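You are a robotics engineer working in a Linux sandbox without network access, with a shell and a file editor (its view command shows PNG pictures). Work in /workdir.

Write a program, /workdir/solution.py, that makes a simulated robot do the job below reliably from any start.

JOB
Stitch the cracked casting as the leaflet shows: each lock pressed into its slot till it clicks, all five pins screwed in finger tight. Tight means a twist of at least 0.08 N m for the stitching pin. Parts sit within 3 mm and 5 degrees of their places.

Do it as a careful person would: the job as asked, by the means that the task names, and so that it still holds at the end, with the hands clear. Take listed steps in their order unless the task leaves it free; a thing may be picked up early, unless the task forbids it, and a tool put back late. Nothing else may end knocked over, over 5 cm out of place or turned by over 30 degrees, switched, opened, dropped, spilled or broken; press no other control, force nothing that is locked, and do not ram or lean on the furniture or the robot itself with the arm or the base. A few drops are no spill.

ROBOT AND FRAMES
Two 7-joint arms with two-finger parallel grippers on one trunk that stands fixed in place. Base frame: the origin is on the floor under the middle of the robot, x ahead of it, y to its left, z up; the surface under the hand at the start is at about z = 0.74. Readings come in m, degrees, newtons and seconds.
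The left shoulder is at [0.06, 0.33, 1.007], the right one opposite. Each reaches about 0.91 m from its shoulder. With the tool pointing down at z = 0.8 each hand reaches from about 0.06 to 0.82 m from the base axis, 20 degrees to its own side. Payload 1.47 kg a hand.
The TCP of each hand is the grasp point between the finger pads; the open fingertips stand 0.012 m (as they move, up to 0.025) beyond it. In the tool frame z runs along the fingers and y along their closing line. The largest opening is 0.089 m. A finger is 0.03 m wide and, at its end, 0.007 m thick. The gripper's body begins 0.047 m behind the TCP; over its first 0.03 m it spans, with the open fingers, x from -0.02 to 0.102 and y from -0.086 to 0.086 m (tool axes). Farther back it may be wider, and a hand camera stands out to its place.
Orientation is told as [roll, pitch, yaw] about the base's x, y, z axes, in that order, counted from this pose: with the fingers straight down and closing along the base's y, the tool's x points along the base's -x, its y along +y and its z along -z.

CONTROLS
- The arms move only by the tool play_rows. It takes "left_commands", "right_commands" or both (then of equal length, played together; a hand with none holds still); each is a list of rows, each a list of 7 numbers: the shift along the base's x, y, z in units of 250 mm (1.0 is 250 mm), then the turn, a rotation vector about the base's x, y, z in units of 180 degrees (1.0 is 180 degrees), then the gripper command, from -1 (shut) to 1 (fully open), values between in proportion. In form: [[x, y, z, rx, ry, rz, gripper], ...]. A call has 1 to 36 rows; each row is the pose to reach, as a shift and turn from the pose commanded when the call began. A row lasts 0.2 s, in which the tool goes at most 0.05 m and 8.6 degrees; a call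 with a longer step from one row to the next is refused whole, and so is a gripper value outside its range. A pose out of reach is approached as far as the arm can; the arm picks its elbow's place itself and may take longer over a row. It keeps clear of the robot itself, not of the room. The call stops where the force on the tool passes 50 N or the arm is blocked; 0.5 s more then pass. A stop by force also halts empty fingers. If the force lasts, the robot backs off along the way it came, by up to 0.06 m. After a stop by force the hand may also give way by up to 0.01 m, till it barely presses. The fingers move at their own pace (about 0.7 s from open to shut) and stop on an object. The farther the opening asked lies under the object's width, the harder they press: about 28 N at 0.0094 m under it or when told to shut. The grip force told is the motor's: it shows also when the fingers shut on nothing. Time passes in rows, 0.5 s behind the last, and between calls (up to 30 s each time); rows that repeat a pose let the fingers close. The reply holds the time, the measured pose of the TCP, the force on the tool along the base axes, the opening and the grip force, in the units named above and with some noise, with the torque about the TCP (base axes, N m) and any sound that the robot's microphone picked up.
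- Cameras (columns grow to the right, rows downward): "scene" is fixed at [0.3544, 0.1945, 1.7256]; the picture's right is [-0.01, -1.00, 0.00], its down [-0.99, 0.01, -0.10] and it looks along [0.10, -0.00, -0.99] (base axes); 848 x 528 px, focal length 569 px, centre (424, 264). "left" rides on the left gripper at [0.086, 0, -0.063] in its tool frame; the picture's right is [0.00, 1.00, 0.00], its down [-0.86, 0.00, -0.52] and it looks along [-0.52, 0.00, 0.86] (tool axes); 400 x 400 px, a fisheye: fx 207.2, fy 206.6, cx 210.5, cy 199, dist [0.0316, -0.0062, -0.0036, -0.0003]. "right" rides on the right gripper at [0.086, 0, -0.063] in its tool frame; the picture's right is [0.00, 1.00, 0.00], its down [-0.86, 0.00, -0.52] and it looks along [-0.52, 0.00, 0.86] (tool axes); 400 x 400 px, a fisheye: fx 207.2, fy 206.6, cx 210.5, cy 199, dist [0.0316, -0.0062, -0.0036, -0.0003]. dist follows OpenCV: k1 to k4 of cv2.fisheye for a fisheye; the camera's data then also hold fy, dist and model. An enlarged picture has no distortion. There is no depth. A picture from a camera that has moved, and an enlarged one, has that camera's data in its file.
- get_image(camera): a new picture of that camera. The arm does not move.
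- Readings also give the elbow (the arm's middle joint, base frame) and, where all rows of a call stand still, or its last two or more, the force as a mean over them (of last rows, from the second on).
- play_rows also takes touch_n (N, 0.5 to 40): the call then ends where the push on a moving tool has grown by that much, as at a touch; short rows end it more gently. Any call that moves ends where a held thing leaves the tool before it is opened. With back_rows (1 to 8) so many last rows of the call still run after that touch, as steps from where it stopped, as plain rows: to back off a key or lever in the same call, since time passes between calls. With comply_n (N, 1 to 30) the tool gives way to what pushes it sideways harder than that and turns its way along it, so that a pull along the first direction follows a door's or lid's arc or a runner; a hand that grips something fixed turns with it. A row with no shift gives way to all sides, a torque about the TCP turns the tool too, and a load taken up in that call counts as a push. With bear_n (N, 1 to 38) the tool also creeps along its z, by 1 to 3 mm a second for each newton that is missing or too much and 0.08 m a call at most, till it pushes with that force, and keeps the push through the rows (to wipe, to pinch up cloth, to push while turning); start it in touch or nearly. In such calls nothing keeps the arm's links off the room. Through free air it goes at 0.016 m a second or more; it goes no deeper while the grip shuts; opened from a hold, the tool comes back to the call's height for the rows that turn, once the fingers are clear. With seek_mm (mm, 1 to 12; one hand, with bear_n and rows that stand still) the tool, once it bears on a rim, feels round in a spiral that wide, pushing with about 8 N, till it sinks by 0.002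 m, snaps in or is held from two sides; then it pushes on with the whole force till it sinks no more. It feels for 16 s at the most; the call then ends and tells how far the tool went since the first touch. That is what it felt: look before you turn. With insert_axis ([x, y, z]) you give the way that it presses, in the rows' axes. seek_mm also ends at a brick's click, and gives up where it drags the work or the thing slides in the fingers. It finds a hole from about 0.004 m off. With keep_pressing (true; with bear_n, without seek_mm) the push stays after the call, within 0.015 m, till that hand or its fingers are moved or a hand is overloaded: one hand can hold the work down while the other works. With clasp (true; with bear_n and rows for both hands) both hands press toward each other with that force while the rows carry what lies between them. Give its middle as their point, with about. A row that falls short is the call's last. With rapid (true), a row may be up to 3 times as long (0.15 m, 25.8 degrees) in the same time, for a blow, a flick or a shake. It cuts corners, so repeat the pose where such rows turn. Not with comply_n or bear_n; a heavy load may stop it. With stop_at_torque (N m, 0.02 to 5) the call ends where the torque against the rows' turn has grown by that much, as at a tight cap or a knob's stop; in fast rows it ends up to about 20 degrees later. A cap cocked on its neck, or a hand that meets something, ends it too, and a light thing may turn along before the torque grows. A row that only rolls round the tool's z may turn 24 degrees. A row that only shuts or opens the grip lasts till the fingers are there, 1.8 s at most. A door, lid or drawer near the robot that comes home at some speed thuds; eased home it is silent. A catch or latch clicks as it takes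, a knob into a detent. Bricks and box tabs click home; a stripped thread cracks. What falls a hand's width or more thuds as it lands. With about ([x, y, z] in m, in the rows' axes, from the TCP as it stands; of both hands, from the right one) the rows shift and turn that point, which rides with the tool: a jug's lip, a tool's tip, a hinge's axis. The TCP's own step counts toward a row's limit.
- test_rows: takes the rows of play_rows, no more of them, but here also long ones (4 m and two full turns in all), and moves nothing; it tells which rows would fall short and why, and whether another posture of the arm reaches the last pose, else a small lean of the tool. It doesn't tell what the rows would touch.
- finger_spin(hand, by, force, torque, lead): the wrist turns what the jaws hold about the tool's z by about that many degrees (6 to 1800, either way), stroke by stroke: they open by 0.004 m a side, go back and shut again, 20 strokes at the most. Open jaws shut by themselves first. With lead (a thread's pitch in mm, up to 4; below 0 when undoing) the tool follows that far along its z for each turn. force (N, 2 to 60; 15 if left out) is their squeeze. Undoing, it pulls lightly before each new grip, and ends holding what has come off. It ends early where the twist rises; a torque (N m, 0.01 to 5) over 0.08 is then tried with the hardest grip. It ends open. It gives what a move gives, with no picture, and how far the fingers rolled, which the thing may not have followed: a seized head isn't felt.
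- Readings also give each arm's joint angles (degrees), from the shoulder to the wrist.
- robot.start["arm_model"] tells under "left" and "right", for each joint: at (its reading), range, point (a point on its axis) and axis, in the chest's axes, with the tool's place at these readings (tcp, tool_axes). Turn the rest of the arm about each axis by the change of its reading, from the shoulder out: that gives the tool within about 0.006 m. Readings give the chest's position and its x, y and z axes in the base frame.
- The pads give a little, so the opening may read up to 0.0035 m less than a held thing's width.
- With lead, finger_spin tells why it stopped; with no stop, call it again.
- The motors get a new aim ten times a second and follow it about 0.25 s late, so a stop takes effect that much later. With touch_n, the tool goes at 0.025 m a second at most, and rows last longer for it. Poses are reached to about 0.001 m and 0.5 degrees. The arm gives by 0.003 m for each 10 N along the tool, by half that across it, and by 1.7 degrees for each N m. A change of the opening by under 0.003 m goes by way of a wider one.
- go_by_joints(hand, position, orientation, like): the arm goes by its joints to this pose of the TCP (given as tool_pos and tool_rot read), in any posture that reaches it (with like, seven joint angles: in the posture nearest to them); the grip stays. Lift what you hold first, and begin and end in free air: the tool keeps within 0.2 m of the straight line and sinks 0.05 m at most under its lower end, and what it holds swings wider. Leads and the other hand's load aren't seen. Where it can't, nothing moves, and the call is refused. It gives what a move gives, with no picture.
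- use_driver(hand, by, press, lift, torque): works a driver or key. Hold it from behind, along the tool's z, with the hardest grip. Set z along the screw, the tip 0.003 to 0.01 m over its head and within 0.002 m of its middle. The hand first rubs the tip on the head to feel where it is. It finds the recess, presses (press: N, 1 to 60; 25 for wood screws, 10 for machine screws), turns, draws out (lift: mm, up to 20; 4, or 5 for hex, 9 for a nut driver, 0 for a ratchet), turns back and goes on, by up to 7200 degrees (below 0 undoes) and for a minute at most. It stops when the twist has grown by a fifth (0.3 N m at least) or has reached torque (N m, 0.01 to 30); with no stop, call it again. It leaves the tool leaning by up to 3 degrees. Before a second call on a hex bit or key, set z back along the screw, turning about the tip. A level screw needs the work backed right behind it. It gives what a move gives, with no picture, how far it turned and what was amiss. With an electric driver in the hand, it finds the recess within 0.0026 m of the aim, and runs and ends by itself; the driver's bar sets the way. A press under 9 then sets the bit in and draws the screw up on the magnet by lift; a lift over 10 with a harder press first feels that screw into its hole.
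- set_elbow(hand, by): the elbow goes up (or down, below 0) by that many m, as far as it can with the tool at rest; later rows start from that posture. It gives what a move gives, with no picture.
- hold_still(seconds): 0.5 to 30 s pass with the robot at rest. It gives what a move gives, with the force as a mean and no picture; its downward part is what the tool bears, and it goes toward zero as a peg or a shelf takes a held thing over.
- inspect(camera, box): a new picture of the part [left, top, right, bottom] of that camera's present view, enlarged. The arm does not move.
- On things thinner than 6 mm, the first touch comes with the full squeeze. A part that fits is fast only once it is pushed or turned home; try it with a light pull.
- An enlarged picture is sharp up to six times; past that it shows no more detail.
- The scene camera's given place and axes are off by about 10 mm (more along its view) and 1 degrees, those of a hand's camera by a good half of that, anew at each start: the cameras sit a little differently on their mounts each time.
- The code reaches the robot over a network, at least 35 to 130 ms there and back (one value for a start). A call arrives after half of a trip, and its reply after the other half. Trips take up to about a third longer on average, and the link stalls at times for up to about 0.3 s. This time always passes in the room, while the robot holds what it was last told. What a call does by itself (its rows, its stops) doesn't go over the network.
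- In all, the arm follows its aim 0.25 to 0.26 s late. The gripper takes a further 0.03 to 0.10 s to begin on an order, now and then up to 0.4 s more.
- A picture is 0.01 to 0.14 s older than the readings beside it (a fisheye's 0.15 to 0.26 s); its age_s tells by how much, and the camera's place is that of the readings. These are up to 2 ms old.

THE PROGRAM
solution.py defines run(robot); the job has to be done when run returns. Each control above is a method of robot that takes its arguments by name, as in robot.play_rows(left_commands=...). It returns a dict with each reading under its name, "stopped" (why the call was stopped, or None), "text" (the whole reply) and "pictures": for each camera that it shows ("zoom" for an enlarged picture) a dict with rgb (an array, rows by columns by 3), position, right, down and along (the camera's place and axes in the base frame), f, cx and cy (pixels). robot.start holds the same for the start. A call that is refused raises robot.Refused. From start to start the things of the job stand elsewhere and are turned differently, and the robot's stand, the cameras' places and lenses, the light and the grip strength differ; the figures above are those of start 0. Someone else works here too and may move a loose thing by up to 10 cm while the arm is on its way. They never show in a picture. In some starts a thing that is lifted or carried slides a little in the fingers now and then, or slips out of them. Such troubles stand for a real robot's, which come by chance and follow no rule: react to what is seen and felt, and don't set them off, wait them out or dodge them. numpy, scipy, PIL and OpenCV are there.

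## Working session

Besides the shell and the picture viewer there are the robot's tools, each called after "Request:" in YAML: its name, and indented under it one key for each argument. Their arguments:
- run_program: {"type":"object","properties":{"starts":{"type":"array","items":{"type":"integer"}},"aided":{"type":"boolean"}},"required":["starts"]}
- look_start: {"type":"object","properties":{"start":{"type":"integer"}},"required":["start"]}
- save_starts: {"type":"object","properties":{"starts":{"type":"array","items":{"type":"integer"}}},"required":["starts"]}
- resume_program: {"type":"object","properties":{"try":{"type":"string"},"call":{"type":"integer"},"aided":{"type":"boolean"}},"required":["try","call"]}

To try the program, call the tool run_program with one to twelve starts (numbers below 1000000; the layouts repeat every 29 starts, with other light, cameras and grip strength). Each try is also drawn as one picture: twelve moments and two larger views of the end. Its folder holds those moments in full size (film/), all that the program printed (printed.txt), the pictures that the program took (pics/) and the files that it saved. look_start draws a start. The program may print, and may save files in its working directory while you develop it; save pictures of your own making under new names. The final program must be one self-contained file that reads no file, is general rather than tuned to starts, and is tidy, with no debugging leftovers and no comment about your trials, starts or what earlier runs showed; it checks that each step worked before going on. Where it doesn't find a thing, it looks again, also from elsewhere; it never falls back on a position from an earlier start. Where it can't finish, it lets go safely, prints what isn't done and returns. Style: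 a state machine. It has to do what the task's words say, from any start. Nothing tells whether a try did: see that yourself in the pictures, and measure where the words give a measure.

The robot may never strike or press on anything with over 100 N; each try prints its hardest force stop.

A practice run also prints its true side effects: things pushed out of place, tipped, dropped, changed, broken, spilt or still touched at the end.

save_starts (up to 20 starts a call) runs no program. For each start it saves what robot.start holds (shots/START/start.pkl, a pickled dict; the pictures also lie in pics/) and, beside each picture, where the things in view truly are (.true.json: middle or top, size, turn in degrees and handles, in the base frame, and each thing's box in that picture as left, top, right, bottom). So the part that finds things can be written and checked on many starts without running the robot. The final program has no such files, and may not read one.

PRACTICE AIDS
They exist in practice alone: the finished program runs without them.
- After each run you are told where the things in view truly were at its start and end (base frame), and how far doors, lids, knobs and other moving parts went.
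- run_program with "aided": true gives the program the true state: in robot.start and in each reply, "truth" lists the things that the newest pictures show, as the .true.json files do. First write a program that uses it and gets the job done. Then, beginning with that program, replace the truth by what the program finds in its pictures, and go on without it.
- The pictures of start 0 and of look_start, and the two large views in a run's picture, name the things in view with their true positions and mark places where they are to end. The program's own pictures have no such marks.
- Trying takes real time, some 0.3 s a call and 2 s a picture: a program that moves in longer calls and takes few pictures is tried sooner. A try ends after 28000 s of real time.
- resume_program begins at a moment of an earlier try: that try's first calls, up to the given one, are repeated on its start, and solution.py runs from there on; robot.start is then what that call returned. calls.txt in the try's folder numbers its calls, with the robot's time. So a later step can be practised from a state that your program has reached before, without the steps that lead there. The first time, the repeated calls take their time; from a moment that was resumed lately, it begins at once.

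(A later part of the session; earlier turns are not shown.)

```bash
cd /workdir; cut -c1-260 runs/011_start27/log.txt
```

```text
    0.0 == MAKE_ROOM left call 0 done 0
    7.9    2 r play_ 36  [0.3305, -0.4999, 1.0497] [0.0, -0.2, 89.9] w 0.0887 F [-0.8, -0.1, -0.9] Mz -0.01 j7 -70/-58 
    7.9 == FIND_CASTING left call 2 done 0
   12.3    4 l play_ 19  [0.4943, 0.1945, 1.0189] [-0.1, 5.3, 138.6] w 0.0887 F [0.8, 0.0, 0.3] Mz 0.02 j7 -22/-25 
   16.5    5 l play_ 18  [0.5496, 0.1458, 0.9897] [0.2, 9.7, -89.9] w 0.0887 F [0.3, -0.5, -0.4] Mz -0.04 j7 112/115 
   17.6    6 l hold_   [0.5498, 0.1456, 0.9898] [0.2, 9.6, -90.0] w 0.0887 F [0.4, 0.3, -0.9] Mz -0.02 j7 112/115 
   17.6    look 1 call 7 None
   21.5    9 l play_ 2  [0.5328, 0.0994, 0.9908] [0.1, 10.2, -89.9] w 0.0887 F [0.3, 0.6, 0.0] Mz -0.01 j7 118/120 
   22.6    10 l hold_   [0.5327, 0.0992, 0.9908] [0.1, 10.1, -90.0] w 0.0887 F [-0.5, 0.4, 0.3] Mz 0.02 j7 118/120 
   22.6    look 2 call 11 None
   22.6    map casting (0.5302 0.1242 0.7660|0.0 0.0 0.0) leaflet False rack (0.5062 -0.0958 0.7490|0.0 0.0 159.0) mat ('(0.5062 0.0842 0.7400|0.0 0.0 0.0)', array([0.204, 0.304, 0.   ])) missing [('long lock', 2), ('medium lock', 2), ('short lock', 2), ('pin'
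   22.6 == CALIBRATE left call 11 done 0
   26.4    13 l play_ 4  [0.5293, 0.1735, 0.8664] [0.1, 0.0, -90.2] w 0.06 F [0.8, 0.5, 0.1] Mz 0.01 j7 102/108 
   27.4    14 l hold_   [0.5288, 0.1743, 0.8658] [0.1, 0.1, -90.1] w 0.06 F [-0.4, -0.4, -0.1] Mz 0.0 j7 103/108 
   28.5    15 l hold_   [0.5289, 0.1743, 0.8658] [0.1, 0.1, -90.1] w 0.06 F [0.5, 0.5, 0.2] Mz 0.02 j7 103/108 
   28.5    look 3 call 16 [0.53  0.174 0.766]
   31.6    18 l play_ 12  [0.5307, 0.183, 0.8655] [-0.4, 0.1, 179.8] w 0.06 F [-0.1, 0.6, 0.2] Mz 0.01 j7 14/17 
   32.7    19 l hold_   [0.5307, 0.183, 0.8655] [-0.4, 0.1, -180.0] w 0.06 F [-0.2, -0.6, -0.7] Mz 0.0 j7 15/18 
   32.7    look 4 call 20 [0.53  0.184 0.766]
   34.0    22 l play_ 3  [0.556, 0.1241, 0.8621] [0.0, -15.1, -179.9] w 0.06 F [0.2, -0.1, 0.1] Mz -0.01 j7 13/20 
   35.0    23 l hold_   [0.5559, 0.1243, 0.8623] [0.1, -15.0, -179.9] w 0.06 F [-0.5, -0.7, 0.2] Mz -0.01 j7 13/20 
   35.0    look 5 call 24 [0.53  0.124 0.766]
   36.8    26 l play_ 5  [0.4957, 0.1238, 0.8611] [0.0, 20.1, -179.8] w 0.06 F [-0.8, 1.0, 0.2] Mz -0.04 j7 46/31 
   37.8    27 l hold_   [0.4961, 0.1242, 0.8609] [-0.1, 19.9, -179.8] w 0.06 F [-0.1, -0.1, -0.6] Mz 0.02 j7 46/31 
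   38.9    28 l hold_   [0.4961, 0.1242, 0.8609] [-0.1, 19.9, -179.8] w 0.06 F [0.2, -0.6, -0.7] Mz 0.0 j7 46/31 
   38.9    look 6 call 29 [0.53  0.124 0.766]
   40.2    31 l play_ 3  [0.5313, 0.0653, 0.8657] [0.0, 0.0, 179.8] w 0.06 F [0.2, -0.5, 0.7] Mz 0.04 j7 25/29 
   41.2    32 l hold_   [0.5311, 0.0652, 0.8656] [0.0, 0.1, 179.8] w 0.06 F [-0.3, 0.2, 0.1] Mz 0.01 j7 25/29 
   41.2    look 7 call 33 [0.53  0.064 0.766]
   44.4    35 l play_ 12  [0.5293, 0.0735, 0.8661] [-0.1, -0.1, 90.2] w 0.06 F [-0.1, 0.1, 0.3] Mz 0.02 j7 -62/-61 
   45.4    36 l hold_   [0.5294, 0.0736, 0.8661] [0.0, -0.2, 90.2] w 0.06 F [-0.5, 0.0, 0.6] Mz -0.05 j7 -62/-61 
   45.4    look 8 call 37 [0.53  0.074 0.766]
   45.4    match_casting_near 0.77 0.4s
   45.4    match_casting_near 0.66 0.4s
   45.4    match_casting_near 0.72 0.4s
   45.4    match_casting_near 0.72 0.4s
   45.4    match_casting_near 0.55 0.4s
   45.4    match_casting_near 0.67 0.4s
   45.4    calibrate ('(0.5319 0.1205 0.7659|0.0 0.0 0.2)', '(0.0008 0.0047 -0.0042|0.0 0.0 -0.1)', array([0.9967812, 0.9831908, 1.0200284], dtype=float32)) 2.8s
   45.4 == SEARCH left call 37 done 0
   49.7    39 l play_ 4  [0.5122, -0.0242, 0.9887] [0.2, 9.9, 89.9] w 0.0888 F [0.0, 0.1, -0.5] Mz 0.01 j7 -58/-56 
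   50.8    40 l hold_   [0.5125, -0.0242, 0.9894] [0.0, 10.0, 89.9] w 0.0888 F [-0.5, 0.5, 0.3] Mz 0.01 j7 -58/-56 
   51.8    41 l hold_   [0.5125, -0.0242, 0.9894] [0.0, 10.0, 89.9] w 0.0888 F [-0.3, 1.0, -0.3] Mz -0.02 j7 -58/-56 
   51.8    look 9 call 42 None
   51.8    look 10 call 43 [ 0.664 -0.114  0.755]
   51.8    locate ('pin (0.6601 -0.1136 0.7710|0.0 0.0 57.6) like 0.80 sup 0.95', 'TRUE stitch err [1.1 0.4 0.2] yaw -32.0 tilt 0') 0.3s
   51.8    look 11 call 44 [ 0.514 -0.069  0.755]
   51.8    locate ('pin (0.5123 -0.0730 0.7689|30.0 0.0 -39.4) like 0.82 sup 0.90', 'TRUE stitch err [-0.  -0.4  0.7] yaw 115.0 tilt 31') 0.5s
   51.8    look 12 call 45 [ 0.369 -0.032  0.755]
   51.8    locate ('pin (0.3730 -0.0334 0.7710|0.0 0.0 -21.8) like 0.93 sup 0.99', 'TRUE stitch err [-0.  -0.4  0.2] yaw 7.0 tilt 0') 0.2s
   51.8    look 13 call 46 [ 0.661 -0.005  0.755]
   51.8    locate ('pin (0.6589 -0.0061 0.7709|0.0 0.0 -10.3) like 0.80 sup 0.99', 'TRUE stitch err [-0.1 -0.1  0.2] yaw -160.0 tilt 0') 0.3s
   51.8    look 14 call 47 [0.421 0.135 0.755]
   51.8    locate ('pin (0.4229 0.1299 0.7710|0.0 0.0 40.4) like 0.84 sup 1.00', 'TRUE stitch err [-0.1 -0.1  0.2] yaw 69.0 tilt 0') 0.3s
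   61.6    49 l play_ 25  [0.5112, 0.0649, 0.9902] [0.1, 10.3, -89.9] w 0.0888 F [-0.1, -0.2, -0.2] Mz -0.06 j7 125/125 
   62.7    50 l hold_   [0.5113, 0.0653, 0.9907] [0.1, 10.2, -90.0] w 0.0888 F [0.0, -0.6, 0.2] Mz -0.01 j7 124/124 
   63.7    51 l hold_   [0.5113, 0.0653, 0.9907] [0.1, 10.2, -90.0] w 0.0888 F [-0.5, -0.1, 0.8] Mz -0.01 j7 124/124 
   63.7    look 15 call 52 None
   63.7    look 16 call 53 [0.649 0.144 0.755]
   63.7    locate ('short lock (0.6499 0.1437 0.7479|0.0 0.0 91.4) like 0.86 sup 0.68', 'TRUE short  err [-1.1  0.7 -0.1] yaw -179.0 tilt 0') 0.6s
   63.7    look 17 call 54 [0.372 0.189 0.755]
   63.7    locate ('medium lock (0.3711 0.1902 0.7479|0.0 0.0 8.1) like 0.81 sup 0.71', 'TRUE medium err [-0.9  0.2 -0.1] yaw -82.0 tilt 0') 0.9s
   63.7    look 18 call 55 [0.636 0.223 0.755]
   63.7    locate ('long lock (0.6374 0.2236 0.7478|0.0 0.0 98.8) like 0.82 sup 0.57', 'TRUE long s err [-0.6  0.6 -0.2] yaw -171.0 tilt 0') 0.9s
   70.2    57 l play_ 6  [0.5115, 0.3156, 0.9889] [0.1, 10.1, -90.1] w 0.0888 F [0.0, -0.2, 0.6] Mz -0.01 j7 102/97 
   71.2    58 l hold_   [0.5118, 0.3158, 0.989] [0.1, 10.0, -90.0] w 0.0888 F [0.2, 0.4, 0.0] Mz 0.04 j7 102/97 
   71.2    look 19 call 59 None
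   71.2    look 20 call 60 [0.47  0.348 0.755]
   71.2    locate ('short lock (0.4697 0.3468 0.7480|0.0 0.0 81.9) like 0.84 sup 0.55', 'TRUE short  err [-0.3 -0.2  0. ] yaw 172.0 tilt 0') 0.5s
   71.2    look 21 call 61 [0.611 0.411 0.755]
   71.2    locate ('long lock (0.6122 0.4106 0.7479|0.0 0.0 106.8) like 0.76 sup 0.78', 'TRUE long s err [ 0.2  0.6 -0.1] yaw -163.0 tilt 0') 0.7s
   71.2    look 22 call 62 [0.681 0.388 0.755]
   71.2    locate ('medium lock (0.6820 0.3883 0.7479|0.0 0.0 173.2) like 0.83 sup 0.63', 'TRUE medium err [ 0.   0.3 -0.1] yaw -97.0 tilt 0') 0.9s
   71.2    map casting (0.5319 0.1205 0.7659|0.0 0.0 0.2) leaflet (0.6879 0.1210 0.7400|0.0 0.0 0.0) rack (0.5047 -0.1116 0.7490|0.0 0.0 159.2) mat ('(0.5979 0.1427 0.7400|0.0 0.0 0.2)', array([0.298, 0.374, 0.   ])) missing []
   71.2 == CHOOSE left call 62 done 0
   71.2    grip left long lock (0.6122 0.4106 0.7479|0.0 0.0 106.8) like 0.76 sup 0.78 cost 1.0 width 0.0100 open 0.026 pitch 0 bank 0 held [ 0.   0.  27.4] cpu 0.2
   71.2 == EXAMINE left call 62 done 0
   77.4    64 l play_ 5  [0.6113, 0.4102, 0.8412] [-0.1, -0.1, -73.1] w 0.0255 F [0.8, -0.4, -0.5] Mz -0.01 j7 87/99 
   78.5    65 l hold_   [0.6108, 0.4102, 0.8407] [0.0, -0.1, -73.1] w 0.0255 F [0.8, 0.1, -0.3] Mz 0.01 j7 87/99 
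   79.5    66 l hold_   [0.6108, 0.4102, 0.8407] [0.0, -0.1, -73.1] w 0.0255 F [0.1, 0.2, 0.0] Mz 0.02 j7 87/99 
   79.5    look 23 call 67 [0.612 0.411 0.748]
   79.5    locate ('long lock (0.6122 0.4096 0.7479|0.0 0.0 106.8) like 0.84 sup 0.76', 'TRUE long s err [ 0.2 -0.4 -0.1] yaw -163.0 tilt 0') 0.4s
   79.5    grip left long lock (0.6122 0.4096 0.7479|0.0 0.0 106.8) like 0.84 sup 0.76 cost 0.9 width 0.0100 open 0.026 pitch 0 bank 0 held [ 0.   0.  27.4] cpu 0.5
   79.5 == PICK left call 67 done 0
   83.4    68 l play_ 14 {'touch_n': 6} [0.614, 0.4103, 0.776] [0.0, -0.1, -73.1] w 0.0255 F [0.4, 0.0, -1.2] Mz 0.02 j7 84/99 
   84.2    69 l play_ 1  [0.6115, 0.4085, 0.7758] [0.0, -0.1, -73.6] w 0.0255 F [0.5, -0.7, 0.2] Mz -0.03 j7 84/98 
   85.0    70 l play_ 1  [0.612, 0.41, 0.7744] [0.0, 0.3, -73.2] w 0.0255 F [0.0, 0.3, 0.1] Mz -0.01 j7 84/99 
   86.3    71 l play_ 1  [0.6118, 0.4102, 0.7746] [0.0, 0.2, -73.2] w 0.01 F [-0.5, 0.0, -0.4] Mz 0.01 j7 84/99 
   87.7    72 l play_ 4  [0.6119, 0.4101, 0.84] [0.0, 0.2, -73.2] w 0.01 F [-0.4, -0.5, -0.4] Mz -0.02 j7 87/99 
   87.7 == CARRY left call 72 done 0
   91.5    74 l play_ 15  [0.5312, 0.1417, 0.8182] [0.1, 0.3, -179.8] w 0.01 F [-0.8, 1.1, -1.4] Mz -0.01 j7 20/22 
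   91.5    place long lock 2 cost 0.7 (0.5306 0.1415 0.7921|180.0 0.0 0.2)
   91.5 == ALIGN left call 74 done 0
   92.5    75 l hold_   [0.5309, 0.1413, 0.8185] [0.1, 0.3, -179.8] w 0.01 F [-0.3, 0.4, -0.7] Mz 0.0 j7 20/22 
   93.6    76 l hold_   [0.5309, 0.1413, 0.8185] [0.1, 0.3, -179.8] w 0.01 F [-0.5, 0.0, -0.7] Mz -0.02 j7 20/22 
   93.6    look 24 call 77 [0.53  0.141 0.782]
   93.6    locate_held ('long lock (0.5290 0.1415 0.7898|-0.1 1.6 0.4) like 0.99 sup 0.78', 'moved', [-1.3, -0.3, 2.0], [-0.0, -1.9, -0.2], 'TRUE long s err [-2.   0.5 -2.2] yaw 90.0 tilt 0') 1.5s
   93.6    refit_casting ([-0.11, -0.11, 0.0], np.float64(-0.07)) 0.0s
   93.6    place long lock 2 cost 0.0 (0.5310 0.1412 0.7936|-180.0 -1.9 -0.0)
   93.6 == INSERT left call 77 done 0
   96.4    78 l play_ 3 {'touch_n': 5} [0.5313, 0.1416, 0.8055] [-0.3, 1.7, 179.7] w 0.01 F [0.0, -0.2, -1.3] Mz -0.02 j7 21/22 
   97.2    79 l play_ 1  [0.5313, 0.1406, 0.806] [0.2, 1.8, -179.8] w 0.01 F [0.0, 1.5, -0.9] Mz 0.01 j7 21/22 
   98.0    80 l play_ 1  [0.5301, 0.1403, 0.8052] [0.2, 1.8, -179.8] w 0.01 F [1.4, 0.1, -0.6] Mz -0.04 j7 21/22 
   98.7    81 l play_ 1  [0.5312, 0.1412, 0.8062] [-0.3, 1.7, 179.7] w 0.01 F [0.6, -0.7, -0.5] Mz 0.01 j7 21/22 
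  102.1    82 l play_ 14 {'touch_n': 10} [0.5312, 0.141, 0.8007] [-0.4, 2.0, 179.7] w 0.01 F [0.5, 0.1, 0.2] Mz 0.01 j7 21/22 ["stopped in row 14 (left hand): the force on the tool changed by as much as was asked; the commanded pose now lies on the row's line,
  102.1 !!! INSERT: the long lock stopped 2.0 mm deep
  103.2    83 l play_ 3  [0.5318, 0.1414, 0.8107] [-0.4, 2.1, 179.7] w 0.01 F [0.6, -0.2, -1.8] Mz -0.01 j7 21/22 
  103.2 == ALIGN left call 83 done 0
  104.3    84 l hold_   [0.5313, 0.1412, 0.8103] [-0.4, 2.1, 179.7] w 0.01 F [1.3, -0.3, 0.4] Mz 0.0 j7 21/22 
  105.3    85 l hold_   [0.5313, 0.1412, 0.8103] [-0.4, 2.1, 179.7] w 0.01 F [-0.9, 0.0, -1.4] Mz -0.04 j7 21/22 
  105.3    look 25 call 86 [0.53  0.142 0.773]
  105.3    locate_held ('long lock (0.5315 0.1416 0.7833|0.4 0.4 0.0) like 0.99 sup 0.81', 'moved', [1.2, 0.1, -0.2], [0.0, -0.6, -0.1], 'TRUE long s err [-0.5 -0.4 -0.7] yaw 90.0 tilt 1') 0.1s
  105.3    refit_casting ([-0.15, -0.04, 0.0], np.float64(-0.03)) 0.0s
  105.3    place long lock 2 cost 0.3 (0.5295 0.1413 0.7927|180.0 -2.6 -0.1)
  105.3 == INSERT left call 86 done 0
  106.5    87 l play_ 2 {'touch_n': 5} [0.5283, 0.1415, 0.8036] [0.1, 2.2, 179.7] w 0.01 F [-0.6, -1.1, -0.9] Mz 0.01 j7 21/22 
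  107.3    88 l play_ 1  [0.5304, 0.1414, 0.8043] [0.0, 2.7, -179.8] w 0.01 F [0.1, 0.0, -0.7] Mz 0.0 j7 22/23 
  108.1    89 l play_ 1  [0.529, 0.1412, 0.8038] [0.0, 2.7, 179.7] w 0.01 F [0.3, -0.9, -0.1] Mz 0.0 j7 21/22 
  111.2    90 l play_ 13 {'touch_n': 10} [0.5296, 0.1409, 0.7948] [0.0, 2.7, 179.7] w 0.01 F [-1.8, 1.1, 4.6] Mz -0.03 j7 21/22 
  112.6    91 l play_ 1  [0.5295, 0.1409, 0.795] [0.0, 2.7, 179.7] w 0.0207 F [0.1, -0.5, -0.1] Mz -0.03 j7 21/22 
  113.6    92 l play_ 2  [0.5289, 0.1408, 0.8126] [0.0, 2.7, 179.7] w 0.0207 F [0.7, 0.3, 0.8] Mz 0.0 j7 21/22 
  113.6 == PRESS left call 92 done 0
  114.8    93 l play_ 3  [0.5304, 0.1419, 0.8101] [0.1, 0.2, -179.8] w 0.0 F [0.0, 0.4, -0.6] Mz 0.02 j7 20/22 
  118.8    94 l play_ 19 {'touch_n': 20} [0.5296, 0.1421, 0.7975] [0.1, 0.1, -179.8] w 0.0 F [-1.4, 0.8, 0.9] Mz 0.0 j7 20/22 ['heard: snap', "stopped in row 17 (left hand): the force on the tool changed by as much as was asked; the commanded pose now lies on 
  120.2    95 l play_ 4  [0.5294, 0.1417, 0.8624] [0.1, 0.2, -179.8] w 0.0 F [0.2, -0.4, -0.3] Mz 0.04 j7 21/22 
  120.2 == VERIFY left call 95 done 0
  121.2    96 l hold_   [0.5296, 0.1416, 0.8625] [0.1, 0.2, -179.8] w 0.0 F [0.5, -1.0, -0.2] Mz -0.01 j7 21/22 
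  121.2    look 26 call 97 [0.53  0.141 0.77 ]
  121.2    locate_seated ('long lock (0.5301 0.1413 0.7654|0.0 0.0 -0.1) like 0.94 sup 0.84', 'TRUE long s err [0.1 0.3 0.4] yaw 90.0 tilt 0') 0.1s
  121.2 == CHOOSE left call 97 done 1
  121.2    grip left long lock (0.6374 0.2236 0.7478|0.0 0.0 98.8) like 0.82 sup 0.57 cost 1.5 width 0.0100 open 0.026 pitch 0 bank 0 held [ 0.   0.  27.4] cpu 0.1
  121.2 == EXAMINE left call 97 done 1
  125.0    99 l play_ 14  [0.6381, 0.2246, 0.8404] [-0.2, -0.3, -81.0] w 0.026 F [0.6, -0.5, 0.4] Mz 0.03 j7 100/109 
  126.0    100 l hold_   [0.6377, 0.2243, 0.8402] [-0.2, -0.3, -81.1] w 0.026 F [0.2, 0.0, 0.0] Mz 0.01 j7 100/109 
  127.1    101 l hold_   [0.6377, 0.2243, 0.8402] [-0.2, -0.3, -81.1] w 0.026 F [-1.0, 0.0, 0.6] Mz -0.03 j7 100/109 
  127.1    look 27 call 102 [0.637 0.224 0.748]
  127.1    locate ('long lock (0.6378 0.2229 0.7479|0.0 0.0 98.8) like 0.85 sup 0.77', 'TRUE long s err [-0.2 -0.1 -0.1] yaw -171.0 tilt 0') 0.4s
  127.1    grip left long lock (0.6378 0.2229 0.7479|0.0 0.0 98.8) like 0.85 sup 0.77 cost 0.8 width 0.0100 open 0.026 pitch 0 bank 0 held [ 0.   0.  27.4] cpu 0.5
  127.1 == PICK left call 102 done 1
  131.0    103 l play_ 14 {'touch_n': 6} [0.6383, 0.2223, 0.774] [0.2, 0.3, -81.1] w 0.026 F [-0.3, 0.9, 0.7] Mz 0.01 j7 100/110 
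  132.1    104 l play_ 1  [0.6382, 0.2221, 0.7747] [0.3, 0.3, -81.1] w 0.01 F [0.1, 0.1, 0.4] Mz 0.0 j7 100/110 
  133.5    105 l play_ 4  [0.638, 0.2227, 0.8397] [0.3, 0.3, -81.1] w 0.0002 F [-0.2, -1.0, -0.9] Mz 0.01 j7 101/110 
  133.5 !!! PICK: the long lock has slipped out
  133.5 == RECOVER left call 105 done 1
  134.2    106 l play_ 2  [0.6377, 0.2224, 0.8397] [0.2, 0.3, -81.1] w 0.0002 F [-0.3, -0.1, 0.2] Mz 0.03 j7 101/110 ['stopped in row 1 (left hand): the held thing left the tool; the commanded pose is now the measured one']
  134.2 == SEARCH left call 106 done 1
  135.7    108 l play_ 3  [0.6382, 0.1483, 0.9311] [0.1, 10.1, -89.8] w 0.0888 F [-0.3, 0.1, 0.4] Mz 0.01 j7 107/111 
  136.7    109 l hold_   [0.6382, 0.1486, 0.9307] [0.1, 10.1, -89.8] w 0.0888 F [0.4, 0.2, 0.0] Mz -0.01 j7 107/111 
  137.8    110 l hold_   [0.6382, 0.1486, 0.9307] [0.1, 10.1, -89.8] w 0.0888 F [0.6, 0.3, 0.2] Mz 0.02 j7 107/111 
  137.8    look 28 call 111 None
  137.8    look 29 call 112 [0.645 0.217 0.755]
  137.8    locate ('long lock (0.6438 0.2197 0.7482|0.0 0.0 110.5) like 0.77 sup 0.52', 'TRUE long s err [-0.2  0.7  0.2] yaw -160.0 tilt 0') 0.6s
  137.8    map casting (0.5319 0.1205 0.7659|0.0 0.0 0.2) leaflet (0.6879 0.1370 0.7400|0.0 0.0 0.0) rack (0.5047 -0.1116 0.7490|0.0 0.0 159.2) mat ('(0.5959 0.1427 0.7400|0.0 0.0 0.2)', array([0.3  , 0.374, 0.   ])) missing []
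  137.8 == CHOOSE left call 112 done 1
  137.8    grip left long lock (0.6438 0.2197 0.7482|0.0 0.0 110.5) like 0.77 sup 0.52 cost 0.9 width 0.0100 open 0.026 pitch 0 bank 0 held [ 0.   0.  27.4] cpu 0.1
  137.8 == EXAMINE left call 112 done 1
  141.5    114 l play_ 4  [0.644, 0.2181, 0.8406] [0.1, -0.1, -69.8] w 0.0258 F [-0.4, -1.4, 0.6] Mz 0.01 j7 112/121 
  142.5    115 l hold_   [0.6441, 0.2191, 0.8407] [0.1, 0.0, -69.7] w 0.0258 F [0.4, 0.5, -0.9] Mz 0.03 j7 112/121 
  143.6    116 l hold_   [0.6441, 0.2191, 0.8407] [0.1, 0.0, -69.7] w 0.0258 F [-0.6, -0.8, 0.2] Mz 0.0 j7 112/121 
  143.6    look 30 call 117 [0.644 0.22  0.748]
  143.6    locate ('long lock (0.6440 0.2189 0.7479|0.0 0.0 110.0) like 0.86 sup 0.79', 'TRUE long s err [-0.  -0.1 -0.1] yaw -160.0 tilt 0') 0.4s
  143.6    grip left long lock (0.6440 0.2189 0.7479|0.0 0.0 110.0) like 0.86 sup 0.79 cost 0.7 width 0.0100 open 0.026 pitch 0 bank 0 held [ 0.   0.  27.4] cpu 0.5
  143.6 == PICK left call 117 done 1
  147.5    118 l play_ 14 {'touch_n': 6} [0.6442, 0.2184, 0.7748] [0.1, 0.0, -69.7] w 0.0258 F [0.3, 0.3, 0.5] Mz 0.01 j7 110/121 
  148.6    119 l play_ 1  [0.6441, 0.2185, 0.7746] [0.1, 0.0, -70.2] w 0.0098 F [0.5, -0.3, 0.1] Mz 0.03 j7 110/121 
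  150.0    120 l play_ 4  [0.6432, 0.2189, 0.8393] [0.1, 0.1, -70.2] w 0.0098 F [-0.1, 0.1, -0.3] Mz 0.04 j7 112/121 
  150.0 == CARRY left call 120 done 1
  152.6    122 l play_ 15  [0.5863, 0.2, 0.8292] [-0.1, 0.1, -125.1] w 0.0 F [0.0, -0.4, -0.3] Mz 0.03 j7 64/69 ['stopped in row 9 (left hand): the held thing left the tool; the commanded pose is now the measured one']
  152.6 !!! CARRY: the long lock has slipped out
  152.6 == RECOVER left call 122 done 1
  153.5    123 l play_ 2  [0.5862, 0.1998, 0.861] [-0.1, 0.1, -125.1] w 0.0 F [-0.3, 0.4, -0.7] Mz 0.02 j7 65/69 
  153.5 == SEARCH left call 123 done 1
  155.2    125 l play_ 5  [0.5855, 0.1262, 0.93] [0.3, 9.9, -89.9] w 0.0887 F [0.3, 0.0, 0.0] Mz -0.02 j7 114/115 
  156.3    126 l hold_   [0.5853, 0.1257, 0.9301] [0.3, 9.9, -90.1] w 0.0887 F [1.0, -0.3, 1.2] Mz 0.02 j7 114/115 
  157.3    127 l hold_   [0.5853, 0.1257, 0.9301] [0.3, 9.9, -90.1] w 0.0887 F [-0.6, 0.1, 0.0] Mz -0.02 j7 114/115 
  157.3    look 31 call 128 None
  157.3    look 32 call 129 [0.618 0.211 0.755]
  157.3    locate ('long lock (0.6188 0.2106 0.7481|0.0 0.0 86.7) like 0.92 sup 0.55', 'TRUE long s err [-0.2  0.6  0.1] yaw 177.0 tilt 0') 0.6s
  157.3    map casting (0.5319 0.1205 0.7659|0.0 0.0 0.2) leaflet (0.6879 0.1370 0.7400|0.0 0.0 0.0) rack (0.5047 -0.1116 0.7490|0.0 0.0 159.2) mat ('(0.5959 0.1427 0.7400|0.0 0.0 0.2)', array([0.3  , 0.374, 0.   ])) missing []
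  157.3 == CHOOSE left call 129 done 1
  157.3    grip left long lock (0.6188 0.2106 0.7481|0.0 0.0 86.7) like 0.92 sup 0.55 cost 2.4 width 0.0100 open 0.018 pitch 0 bank 0 held [ 0.   0.  27.4] cpu 0.3
  157.3 == EXAMINE left call 129 done 1
  161.5    131 l play_ 3  [0.6201, 0.2113, 0.8403] [-0.4, 0.1, -93.0] w 0.0183 F [0.3, 0.0, 0.4] Mz 0.01 j7 93/99 
  162.5    132 l hold_   [0.6201, 0.2109, 0.8405] [-0.3, 0.1, -93.1] w 0.0183 F [-1.0, -1.1, 0.1] Mz 0.01 j7 93/99 
  163.6    133 l hold_   [0.6201, 0.2109, 0.8406] [-0.3, 0.1, -93.1] w 0.0183 F [0.5, -0.5, 0.3] Mz -0.03 j7 93/99 
  163.6    look 33 call 134 [0.619 0.211 0.748]
  163.6    locate ('long lock (0.6188 0.2101 0.7479|0.0 0.0 86.5) like 0.87 sup 0.66', 'TRUE long s err [-0.2  0.1 -0.1] yaw 177.0 tilt 0') 0.3s
  163.6    grip left long lock (0.6188 0.2101 0.7479|0.0 0.0 86.5) like 0.87 sup 0.66 cost 2.3 width 0.0100 open 0.018 pitch 0 bank 0 held [ 0.   0.  27.4] cpu 0.6
  163.6 == PICK left call 134 done 1
  167.6    135 l play_ 14 {'touch_n': 6} [0.6183, 0.2093, 0.7745] [-0.4, 0.1, -93.6] w 0.0183 F [-0.5, -0.3, 0.0] Mz 0.01 j7 91/99 
  168.6    136 l play_ 1  [0.6181, 0.2092, 0.7743] [0.1, 0.2, -93.6] w 0.0102 F [-0.5, -0.4, -0.1] Mz 0.0 j7 91/99 
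  170.1    137 l play_ 4  [0.6178, 0.2099, 0.8395] [-0.1, 0.1, -93.5] w 0.0102 F [0.0, 0.9, 0.3] Mz 0.0 j7 92/99 
  170.1 == CARRY left call 137 done 1
  173.2    139 l play_ 12  [0.5274, 0.1833, 0.8196] [-0.1, -0.2, 180.0] w 0.0102 F [0.3, 0.3, 0.5] Mz -0.01 j7 17/17 
  173.2    place long lock 1 cost 5.8 (0.5269 0.1835 0.7921|180.0 0.0 0.2)
  173.2 == ALIGN left call 139 done 1
  174.3    140 l hold_   [0.5274, 0.1832, 0.8193] [-0.1, -0.2, -179.9] w 0.0102 F [0.6, -0.4, -0.4] Mz -0.02 j7 17/18 
  174.3    look 34 call 141 [0.528 0.183 0.783]
  174.3    locate_held ('long lock (0.5264 0.1835 0.7908|-0.4 2.1 0.3) like 0.99 sup 0.82', 'moved', [-1.7, -0.2, 2.1], [-0.5, -1.9, -0.2], 'TRUE long s err [-1.6  0.5 -2.2] yaw 90.0 tilt 1') 1.6s
  174.3    refit_casting ([0.18, 0.09, 0.0], np.float64(-0.01)) 0.0s
  174.3    place long lock 1 cost 5.0 (0.5277 0.1830 0.7934|-179.5 -1.9 -0.1)
  174.3 == INSERT left call 141 done 1
  177.2    142 l play_ 3 {'touch_n': 5} [0.5277, 0.1832, 0.8057] [-0.4, 2.1, -180.0] w 0.0102 F [-0.5, 1.2, -1.0] Mz -0.02 j7 19/18 
  180.4    143 l play_ 14 {'touch_n': 10} [0.5284, 0.1829, 0.8002] [-0.4, 2.1, -180.0] w 0.0102 F [-0.1, 0.0, 1.0] Mz 0.0 j7 19/18 ["stopped in row 13 (left hand): the force on the tool changed by as much as was asked; the commanded pose now lies on the row's 
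  180.4 !!! INSERT: the long lock stopped 2.3 mm deep
  181.6    144 l play_ 3  [0.5277, 0.1831, 0.8102] [-0.4, 2.1, -180.0] w 0.0102 F [0.2, 0.3, -0.3] Mz 0.05 j7 19/18 
  181.6 == ALIGN left call 144 done 1
  182.6    145 l hold_   [0.5278, 0.1831, 0.8104] [-0.4, 2.1, -180.0] w 0.0102 F [0.8, -0.6, -0.5] Mz -0.01 j7 19/18 
  182.6    look 35 call 146 [0.528 0.184 0.774]
  182.6    locate_held ('long lock (0.5293 0.1835 0.7838|-0.1 0.3 0.1) like 0.97 sup 0.84', 'moved', [1.3, 0.1, -0.0], [-0.0, -0.4, 0.1], 'TRUE long s err [-0.7  0.5 -0.2] yaw 90.0 tilt 0') 0.1s
  182.6    refit_casting ([-0.1, -0.12, 0.0], np.float64(-0.06)) 0.0s
  182.6    place long lock 1 cost 5.4 (0.5262 0.1830 0.7928|-179.5 -2.4 0.0)
  182.6 == INSERT left call 146 done 1
  183.9    147 l play_ 2 {'touch_n': 5} [0.526, 0.1825, 0.8035] [-0.4, 2.1, -180.0] w 0.0102 F [0.0, 0.6, -0.7] Mz -0.01 j7 19/18 
  184.6    148 l play_ 1  [0.5258, 0.1836, 0.8033] [-0.5, 2.6, 180.0] w 0.0102 F [0.1, -0.7, -0.5] Mz -0.01 j7 19/18 
  185.4    149 l play_ 1  [0.5261, 0.1824, 0.8033] [-0.5, 2.6, -180.0] w 0.0102 F [0.4, -0.4, -0.5] Mz -0.02 j7 19/18 
  188.4    150 l play_ 12 {'touch_n': 10} [0.5264, 0.1828, 0.793] [-0.5, 2.6, -180.0] w 0.0102 F [0.8, -0.3, -0.7] Mz 0.0 j7 19/18 
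  189.4    151 l play_ 1  [0.5265, 0.1828, 0.7931] [-0.5, 2.6, -180.0] w 0.0202 F [0.0, -0.1, -1.3] Mz -0.01 j7 19/18 
  190.3    152 l play_ 2  [0.5261, 0.1827, 0.8128] [-0.5, 2.6, -180.0] w 0.0202 F [0.2, 0.4, -0.3] Mz -0.01 j7 19/18 
  190.3 == PRESS left call 152 done 1
  191.5    153 l play_ 3  [0.528, 0.183, 0.8103] [-0.4, -0.1, -180.0] w 0.0 F [0.8, 0.4, 0.4] Mz 0.0 j7 18/18 
  195.4    154 l play_ 19 {'touch_n': 20} [0.5284, 0.1837, 0.7976] [-0.4, -0.1, -180.0] w 0.0 F [-0.5, 0.2, 0.4] Mz 0.01 j7 18/18 ['heard: snap', "stopped in row 17 (left hand): the force on the tool changed by as much as was asked; the commanded pose now lies
  196.8    155 l play_ 4  [0.528, 0.1829, 0.8617] [-0.2, -0.3, -180.0] w 0.0 F [-0.4, 0.0, 0.9] Mz 0.0 j7 17/17 
  196.8 == VERIFY left call 155 done 1
  197.9    156 l hold_   [0.5282, 0.1829, 0.8616] [-0.2, -0.3, -180.0] w 0.0 F [-0.1, -0.6, 0.6] Mz 0.0 j7 17/17 
  197.9    look 36 call 157 [0.528 0.183 0.77 ]
  197.9    locate_seated ('long lock (0.5279 0.1835 0.7652|0.0 0.0 0.1) like 0.94 sup 0.87', 'TRUE long s err [-0.1  0.5  0.2] yaw 90.0 tilt 0') 0.2s
  197.9 == LEAVE left call 157 done 2
  201.4    159 l play_ 13  [0.3296, 0.4992, 1.0508] [0.2, -0.2, -89.9] w 0.0 F [0.3, 0.1, -0.1] Mz 0.0 j7 66/58 
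  201.4 !!! Not done: medium lock 1, medium lock 2, short lock 1, short lock 2, pin 1, pin 2, pin 3, pin 4, pin 5
```

```bash
cd /workdir; cat src/c_view.py src/d_casting.py
```

```text
# ---------------------------------------------------------------------------- pictures

class Lens:
    """What is known of a hand's camera: its pose on the tool, the doubt in that, and its colour balance."""

    def __init__(self, picture, tool):
        axes = Rotation.from_matrix(np.c_[picture["right"], picture["down"], picture["along"]]).as_matrix()
        self.given = self.mount = inverse(tool) @ pose(picture["position"], axes)
        self.doubt, self.gains, self.calibrated = 0.012, np.ones(3), False


class View:
    """A picture of a hand's camera, taken with the tool at this pose and the fingers this far apart."""

    def __init__(self, picture, lens, tool, opening):
        self.picture, self.lens, self.tool, self.opening = picture, lens, tool, opening
        self.focal = np.array([picture["f"], picture.get("fy", picture["f"])], float)
        self.centre = np.array([picture["cx"], picture["cy"]], float) - 0.5
        self.dist = picture.get("dist")
        self.cache = {}

    @property
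    def camera(self):
        return self.tool @ self.lens.mount

    def project(self, points, camera=None):
        camera = self.camera if camera is None else camera
        local = (np.asarray(points) - camera[:3, 3]) @ camera[:3, :3]
        if self.dist is None:
            return local[..., :2] / np.maximum(local[..., 2:], 1e-3) * self.focal + self.centre
        off_axis = np.hypot(local[..., :1], local[..., 1:2]) + 1e-12
        theta = np.minimum(np.arctan2(off_axis, local[..., 2:]), 1.5)
        return local[..., :2] * (self.bend(theta) / off_axis) * self.focal + self.centre

    def bend(self, theta):
        return theta * np.polyval([*self.dist[::-1], 1.0], theta * theta)

    def scale(self, point):
        """Pixels per metre at a point."""
        return self.focal[0] / np.linalg.norm(point - self.camera[:3, 3])

    def sample(self, image, pixels):
        """The image's values at these pixels, 0 outside it."""
        spots = np.asarray(pixels, np.float32).reshape(-1, 2)
        padded = np.resize(spots, (math.ceil(max(len(spots), 1) / 1024), 1024, 2))
        return cv2.remap(image, padded, None, cv2.INTER_LINEAR).ravel()[:len(spots)].reshape(pixels.shape[:-1])

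    def cover(self, pieces, frame):
        """Mask of the pixels that convex pieces cover."""
        mask, camera = np.zeros(self.picture["rgb"].shape[:2], np.uint8), self.camera
        for piece in pieces:
            points = apply(frame, piece)
            points = points[(points - camera[:3, 3]) @ camera[:3, 2] > 0.01]
            if len(points) > 2:
                hull = cv2.convexHull((16 * self.project(points)).round().astype(np.int32))
                cv2.fillConvexPoly(mask, hull, 1, shift=4)
        return mask

    def layer(self, name):
        """One of the images that are worked out from the picture (see the layer_ methods)."""
        if name not in self.cache:
            self.cache[name] = getattr(self, "layer_" + name)().astype(np.float32)
        return self.cache[name]

    def layer_rgb(self):
        smooth = cv2.GaussianBlur(np.float32(self.picture["rgb"]), (0, 0), 1.0 if self.dist is None else 0.6)
        return np.moveaxis(smooth * self.lens.gains, 2, 0)

    def layer_clear(self):
        """1 where the picture shows the room, 0 on the robot's own hand and outside the lens."""
        fingers, behind = gripper_pieces(round(1000 * self.opening))
        hidden = self.cover(fingers + behind[:1] + behind[4:], self.tool)
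        if self.dist is not None:
            rows, columns = np.indices(hidden.shape)
            hidden[np.hypot(columns - self.centre[0], rows - self.centre[1]) > 1.02 * self.focal[0]] = 1
        rim = 2 * math.ceil(self.lens.doubt * self.focal[0] / 0.11) + 1
        return 1 - cv2.dilate(hidden, np.ones((rim, rim), np.uint8), borderValue=1)

    def layer_blue(self):
        r, _, b = self.layer("rgb")
        return (b - r) / (b + r + 10)

    def layer_red(self):
        r, g, _ = self.layer("rgb")
        return (r - g) / (r + g + 10)

    def layer_slot_edge(self):
        green = self.layer("rgb")[1]
        return -green / max(np.percentile(green, 75), 20.0)

    def layer_gold_edge(self):
        r, g, b = self.layer("rgb")
        return (np.minimum(r, 1.25 * g) - b) / (0.5 * (r + b) + 60)

    def layer_steel_edge(self):
        return -np.log(self.layer("rgb").max(0) + 12)

    def layer_mat(self):
        """1 where a pixel looks like the mat, down to -1 where it does not; so too the next layers."""
        return np.clip(4 * self.layer("blue") / MAT_BLUE - 2.2, -1, 1)

    def layer_wood(self):
        return np.clip((-0.1 - self.layer("blue")) / 0.1, -1, 1)

    def layer_gold(self):
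        warm = (-0.07 - self.layer("blue")) / 0.08
        yellow = (0.155 - self.layer("red")) / 0.025
        return self.evidence(np.minimum(warm, yellow))

    def layer_steel(self):
        brightest = self.layer("rgb").max(0)
        size = 2 * round(0.012 * self.focal[0] / (self.camera[2, 3] - TABLE)) + 1
        around = cv2.morphologyEx(brightest, cv2.MORPH_CLOSE, np.ones((size, size), np.uint8))
        light, blue = brightest / (around + 1), self.layer("blue")
        neutral = np.minimum(blue + 0.10, 0.09 - self.layer("red")) / 0.04
        dark = ((0.45 if self.dist is None else 0.62) - light) / 0.1
        grey = np.minimum((0.68 * MAT_BLUE - blue) / 0.03, (0.85 - light) / 0.1)
        return self.evidence(np.minimum(np.maximum(dark, grey), neutral))

    def evidence(self, likeness):
        """Only the bare mat rules a part out in full: any other thing might hide it."""
        return np.clip(likeness, -0.75 - 0.25 * self.layer("mat"), 1) * self.layer("clear")


class Outline(namedtuple("Outline", "view points normals where layer least")):
    """Points of a model's outline (model axes) near the place where, with their outward normals in one view."""

    def edges(self, pixels, reach):
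        """Offset along each normal to the best edge within reach (pixels), and its weight."""
        step = max(0.5, reach / 12)
        span, count = math.ceil(max(1.0, step) / step), math.ceil(reach / step)
        offsets = np.arange(-count - span - 1, count + span + 2) * step
        spots = np.clip(pixels[:, None] + offsets[:, None] * self.normals[:, None],
                        0, np.array(self.view.layer("clear").shape[::-1]) - 1)
        profile = self.view.sample(self.view.layer(self.layer), spots)
        drop, offsets = profile[:, :-2 * span] - profile[:, 2 * span:], offsets[span + 1:-span - 1]
        before, middle, after = drop[:, :-2], drop[:, 1:-1], drop[:, 2:]
        peak = (middle >= before) & (middle > after) & (middle > 0)
        merit = np.where(peak, middle * np.exp(-0.5 * (offsets / reach) ** 2), 0)
        rows, best = np.arange(len(pixels)), merit.argmax(1)
        a, b, c = before[rows, best], middle[rows, best], after[rows, best]
        found = offsets[best] + step * 0.5 * (a - c) / np.minimum(a - 2 * b + c, -1e-9)
        weight = np.clip(b / self.least - 0.5, 0, 1) * (merit[rows, best] > 0)
        return np.where(weight > 0, found, 0.0), weight


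def rim_outline(view, frame, rims, hidden=None):
    """Outline of rims on the top of a thing at this pose, less what the mask hidden covers."""
    points, outward = np.hsplit(np.vstack(rims), 2)
    pixels = view.project(apply(frame, points))
    along = view.project(apply(frame, points + 1e-4 * np.cross(UP, outward))) - pixels
    normals = unit(np.c_[-along[:, 1], along[:, 0]])
    seen = view.sample(view.layer("clear") if hidden is None else view.layer("clear") * (1 - hidden), pixels) > 0.9
    return Outline(view, points[seen], normals[seen], frame[:3, 3], "slot_edge", 0.08)


def silhouette(view, shape, frame, above=-1.0):
    """Outline of a part at this pose, as far as it is higher than above."""
    hulls = []
    for piece in shape.pieces:
        pixels = view.project(apply(frame, piece))
        order = cv2.convexHull(pixels.astype(np.float32), returnPoints=False)[:, 0]
        sides = np.roll(pixels[order], -1, 0) - pixels[order]
        hulls.append((piece[order], pixels[order], sides, unit(np.c_[sides[:, 1], -sides[:, 0]])))
    gap = max(0.0006 * view.scale(frame[:3, 3]), 0.7)
    points, normals = [], []
    for i, (vertices, pixels, sides, outward) in enumerate(hulls):
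        run = np.r_[0, np.cumsum(np.linalg.norm(sides, axis=1))]
        at = np.arange(gap / 2, run[-1], gap)
        side = np.searchsorted(run, at, "right") - 1
        share = ((at - run[side]) / (run[side + 1] - run[side]))[:, None]
        spots = pixels[side] + share * sides[side]
        on_model = vertices[side] + share * (np.roll(vertices, -1, 0) - vertices)[side]
        keep = (view.sample(view.layer("clear"), spots) > 0.9) & (apply(frame, on_model)[:, 2] > above)
        for j, (_, other, _, other_outward) in enumerate(hulls):
            if j != i:
                keep &= (spots @ other_outward.T - np.sum(other * other_outward, 1)).max(1) > 0.3
        points.append(on_model[keep])
        normals.append(outward[side][keep])
    if shape.top_rim is not None and frame[2, 2] > 0.7:
        top = rim_outline(view, frame, [shape.top_rim])
        points.append(top.points)
        normals.append(top.normals)
    return Outline(view, np.vstack(points), np.vstack(normals), frame[:3, 3], shape.colour + "_edge", 0.06)


def fit_edges(outlines_of, pixels_of, spread, reaches, start=None):
    """Fit parameters so that model outlines lie on the pictures' edges, looking ever less far for them.

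    spread is how far from 0 each parameter is believed to be (0 holds it). Returns the
    parameters and, for each outline, the share of its points that lie on an edge.
    """
    spread = np.array(spread, float)
    values, free = np.zeros(len(spread)) if start is None else np.array(start), np.flatnonzero(spread)
    for reach in reaches:
        slopes, gaps, weights = [], [], []
        for outline in outlines_of(values):
            if len(outline.points) >= 8:
                pixels, scale = pixels_of(values, outline), outline.view.scale(outline.where)
                offsets, weight = outline.edges(pixels, max(reach * scale, 1.5))
                trials = [values + 0.01 * spread * (np.arange(len(spread)) == i) for i in free]
                slopes.append(np.array([np.sum((pixels_of(trial, outline) - pixels) * outline.normals, 1)
                                        for trial in trials]).T / (0.01 * scale))
                gaps.append(offsets / scale)
                weights.append(weight)
        if not slopes:
            break
        slopes, gaps, weights = np.vstack(slopes), np.concatenate(gaps), np.concatenate(weights)
        step = np.zeros(len(free))
        for softness in (1.0, 0.5, 0.25, 0.15, 0.15):
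            trust = weights / (1 + ((gaps - slopes @ step) / (softness * reach)) ** 2) / (0.6 * reach) ** 2
            step = np.linalg.solve(slopes.T @ (slopes * trust[:, None]) + np.eye(len(free)),
                                   slopes.T @ (gaps * trust) - values[free] / spread[free])
        values[free] += step * spread[free]
    support = []
    for outline in outlines_of(values):
        if len(outline.points) < 8:
            support.append(0.0)
            continue
        tolerance = max(0.0004 * outline.view.scale(outline.where), 0.7)
        offsets, weight = outline.edges(pixels_of(values, outline), 3 * tolerance)
        support.append(float(np.mean(weight * (np.abs(offsets) < tolerance))))
    return values, support


# ---------------------------------------------------------------------------- finding the casting

def level_grid(centre, radius, step):
    """Square grid of points on a level plane, with x growing along its columns and y along its rows."""
    steps = np.arange(-round(radius / step), round(radius / step) + 1) * step
    return centre + np.stack([*np.meshgrid(steps, steps), np.zeros((len(steps), len(steps)))], -1)


@lru_cache(maxsize=None)
def casting_template(yaw, step):
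    """The pattern of slots and holes from above, and the mask of the plate round it."""
    points = level_grid(np.zeros(3), 0.14, step) @ turn([0, 0, yaw])
    centres = [(x + offset, y) for lobes, x, y in SLOTS for offset in lobe_places(lobes)] + list(HOLES)
    nearest = np.linalg.norm(points[:, :, None, :2] - np.array(centres), axis=-1).min(-1)
    pattern = np.clip((SLOT_RADIUS - nearest) / step + 0.5, 0, 1)
    plate = np.all(np.abs(points[..., :2]) < np.array(PLATE_HALF) - 0.005, -1)
    return np.float32(pattern), np.uint8(plate)


def match_casting(view, centre, radius, yaws, step):
    """Where the casting seems to be in one view, at the height of centre, and how well it matches."""
    points = level_grid(centre, radius + 0.14, step)
    redness = (np.clip(view.layer("red"), 0.03, 0.25) - 0.03) * view.layer("clear")
    picture = view.sample(redness, view.project(points))
    picture[::2, ::2] += 0.01
    best = (-1.0, None)
    for yaw in yaws:
        pattern, plate = casting_template(round(yaw), step)
        scores = np.nan_to_num(cv2.matchTemplate(picture, pattern, cv2.TM_CCOEFF_NORMED, mask=plate), posinf=0)
        _, score, _, (column, row) = cv2.minMaxLoc(scores)
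        if score > best[0]:
            best = (score, pose(points[row + len(plate) // 2, column + len(plate) // 2], turn([0, 0, round(yaw)])))
    return best


def match_casting_near(view, casting, radius):
    """As match_casting, for a camera whose height is in doubt, near an expected pose."""
    yaws = heading(casting[:3, 0]) + np.arange(-4, 5, 2)
    return max((match_casting(view, casting[:3, 3] + UP * rise, radius, yaws, 0.002)
                for rise in np.arange(-0.018, 0.02, 0.006)), key=lambda match: match[0])


def balance_colours(lens, views, castings):
    """Set the camera's gains so that the casting's plate comes out grey."""
    plate = corners(np.linspace(-0.045, 0.045, 10), np.linspace(-0.12, 0.12, 25), [0])
    samples = []
    for view, casting in zip(views, castings):
        pixels = view.project(apply(casting, plate))
        seen = view.sample(view.layer("clear"), pixels) > 0.9
        colours = np.array([view.sample(np.float32(view.picture["rgb"][..., i]), pixels[seen]) for i in range(3)]).T
        samples.append((colours / (colours.mean(1, keepdims=True) + 1))[colours.max(1) < 245])
    if sum(map(len, samples)) > 20:
        gains = 1 / np.median(np.vstack(samples), 0)
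        lens.gains = gains / gains.mean()
    for view in views:
        view.cache.clear()


def calibrate(lens, views, casting, casting_doubt):
    """Fit the camera's mount and the casting's pose to views of the casting; None if they do not agree."""
    spread = np.r_[[0.008] * 3, [0.8] * 3, casting_doubt, casting_doubt, min(casting_doubt, 0.002), 0, 0,
                   200 * casting_doubt]
    matches = [(view, *match_casting_near(view, casting, 0.04)) for view in views]
    matches = [(view, seeming) for view, score, seeming in matches if score > 0.3]
    if len(matches) < 2:
        return None
    marks = corners((-0.03, 0.03), (-0.06, 0.06), [0])
    seen = [view.project(apply(seeming, marks)) for view, seeming in matches]

    def project(values, view, points):
        return view.project(apply(moved(casting, values[6:]), points), view.tool @ nudged(lens.given, values[:6]))

    def misses(shares):
        return np.concatenate([shares] + [(project(shares * spread, view, marks) - pixels).ravel()
                                          / (0.001 * view.scale(casting[:3, 3]))
                                          for (view, _), pixels in zip(matches, seen)])

    def outlines(values):
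        lens.mount = nudged(lens.given, values[:6])
        return [rim_outline(view, moved(casting, values[6:]), RIMS) for view, _ in matches]

    before = lens.mount
    values, support = fit_edges(outlines, lambda values, outline: project(values, outline.view, outline.points),
                                spread, (0.004, 0.003, 0.002, 0.002, 0.001, 0.001, 0.0006, 0.0006),
                                least_squares(misses, np.zeros(12), loss="soft_l1").x * spread)
    if sum(share > 0.7 for share in support) < max(2, 0.6 * len(support)):
        lens.mount = before
        return None
    lens.doubt, lens.calibrated = 0.0008, True
    balance_colours(lens, views, [moved(casting, values[6:])] * len(views))
    return moved(casting, values[6:])


def refit_casting(view, casting, rims, hidden=None):
    """The casting's pose as this view shows it, by these rims; None if they are not there."""
    values, support = fit_edges(lambda values: [rim_outline(view, moved(casting, values), rims, hidden)],
                                lambda values, outline: view.project(apply(moved(casting, values), outline.points)),
                                (0.002, 0.002, 0, 0, 0, 0.3), (0.003, 0.002, 0.001, 0.0006, 0.0006))
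    return moved(casting, values) if support[0] > 0.5 else None
```

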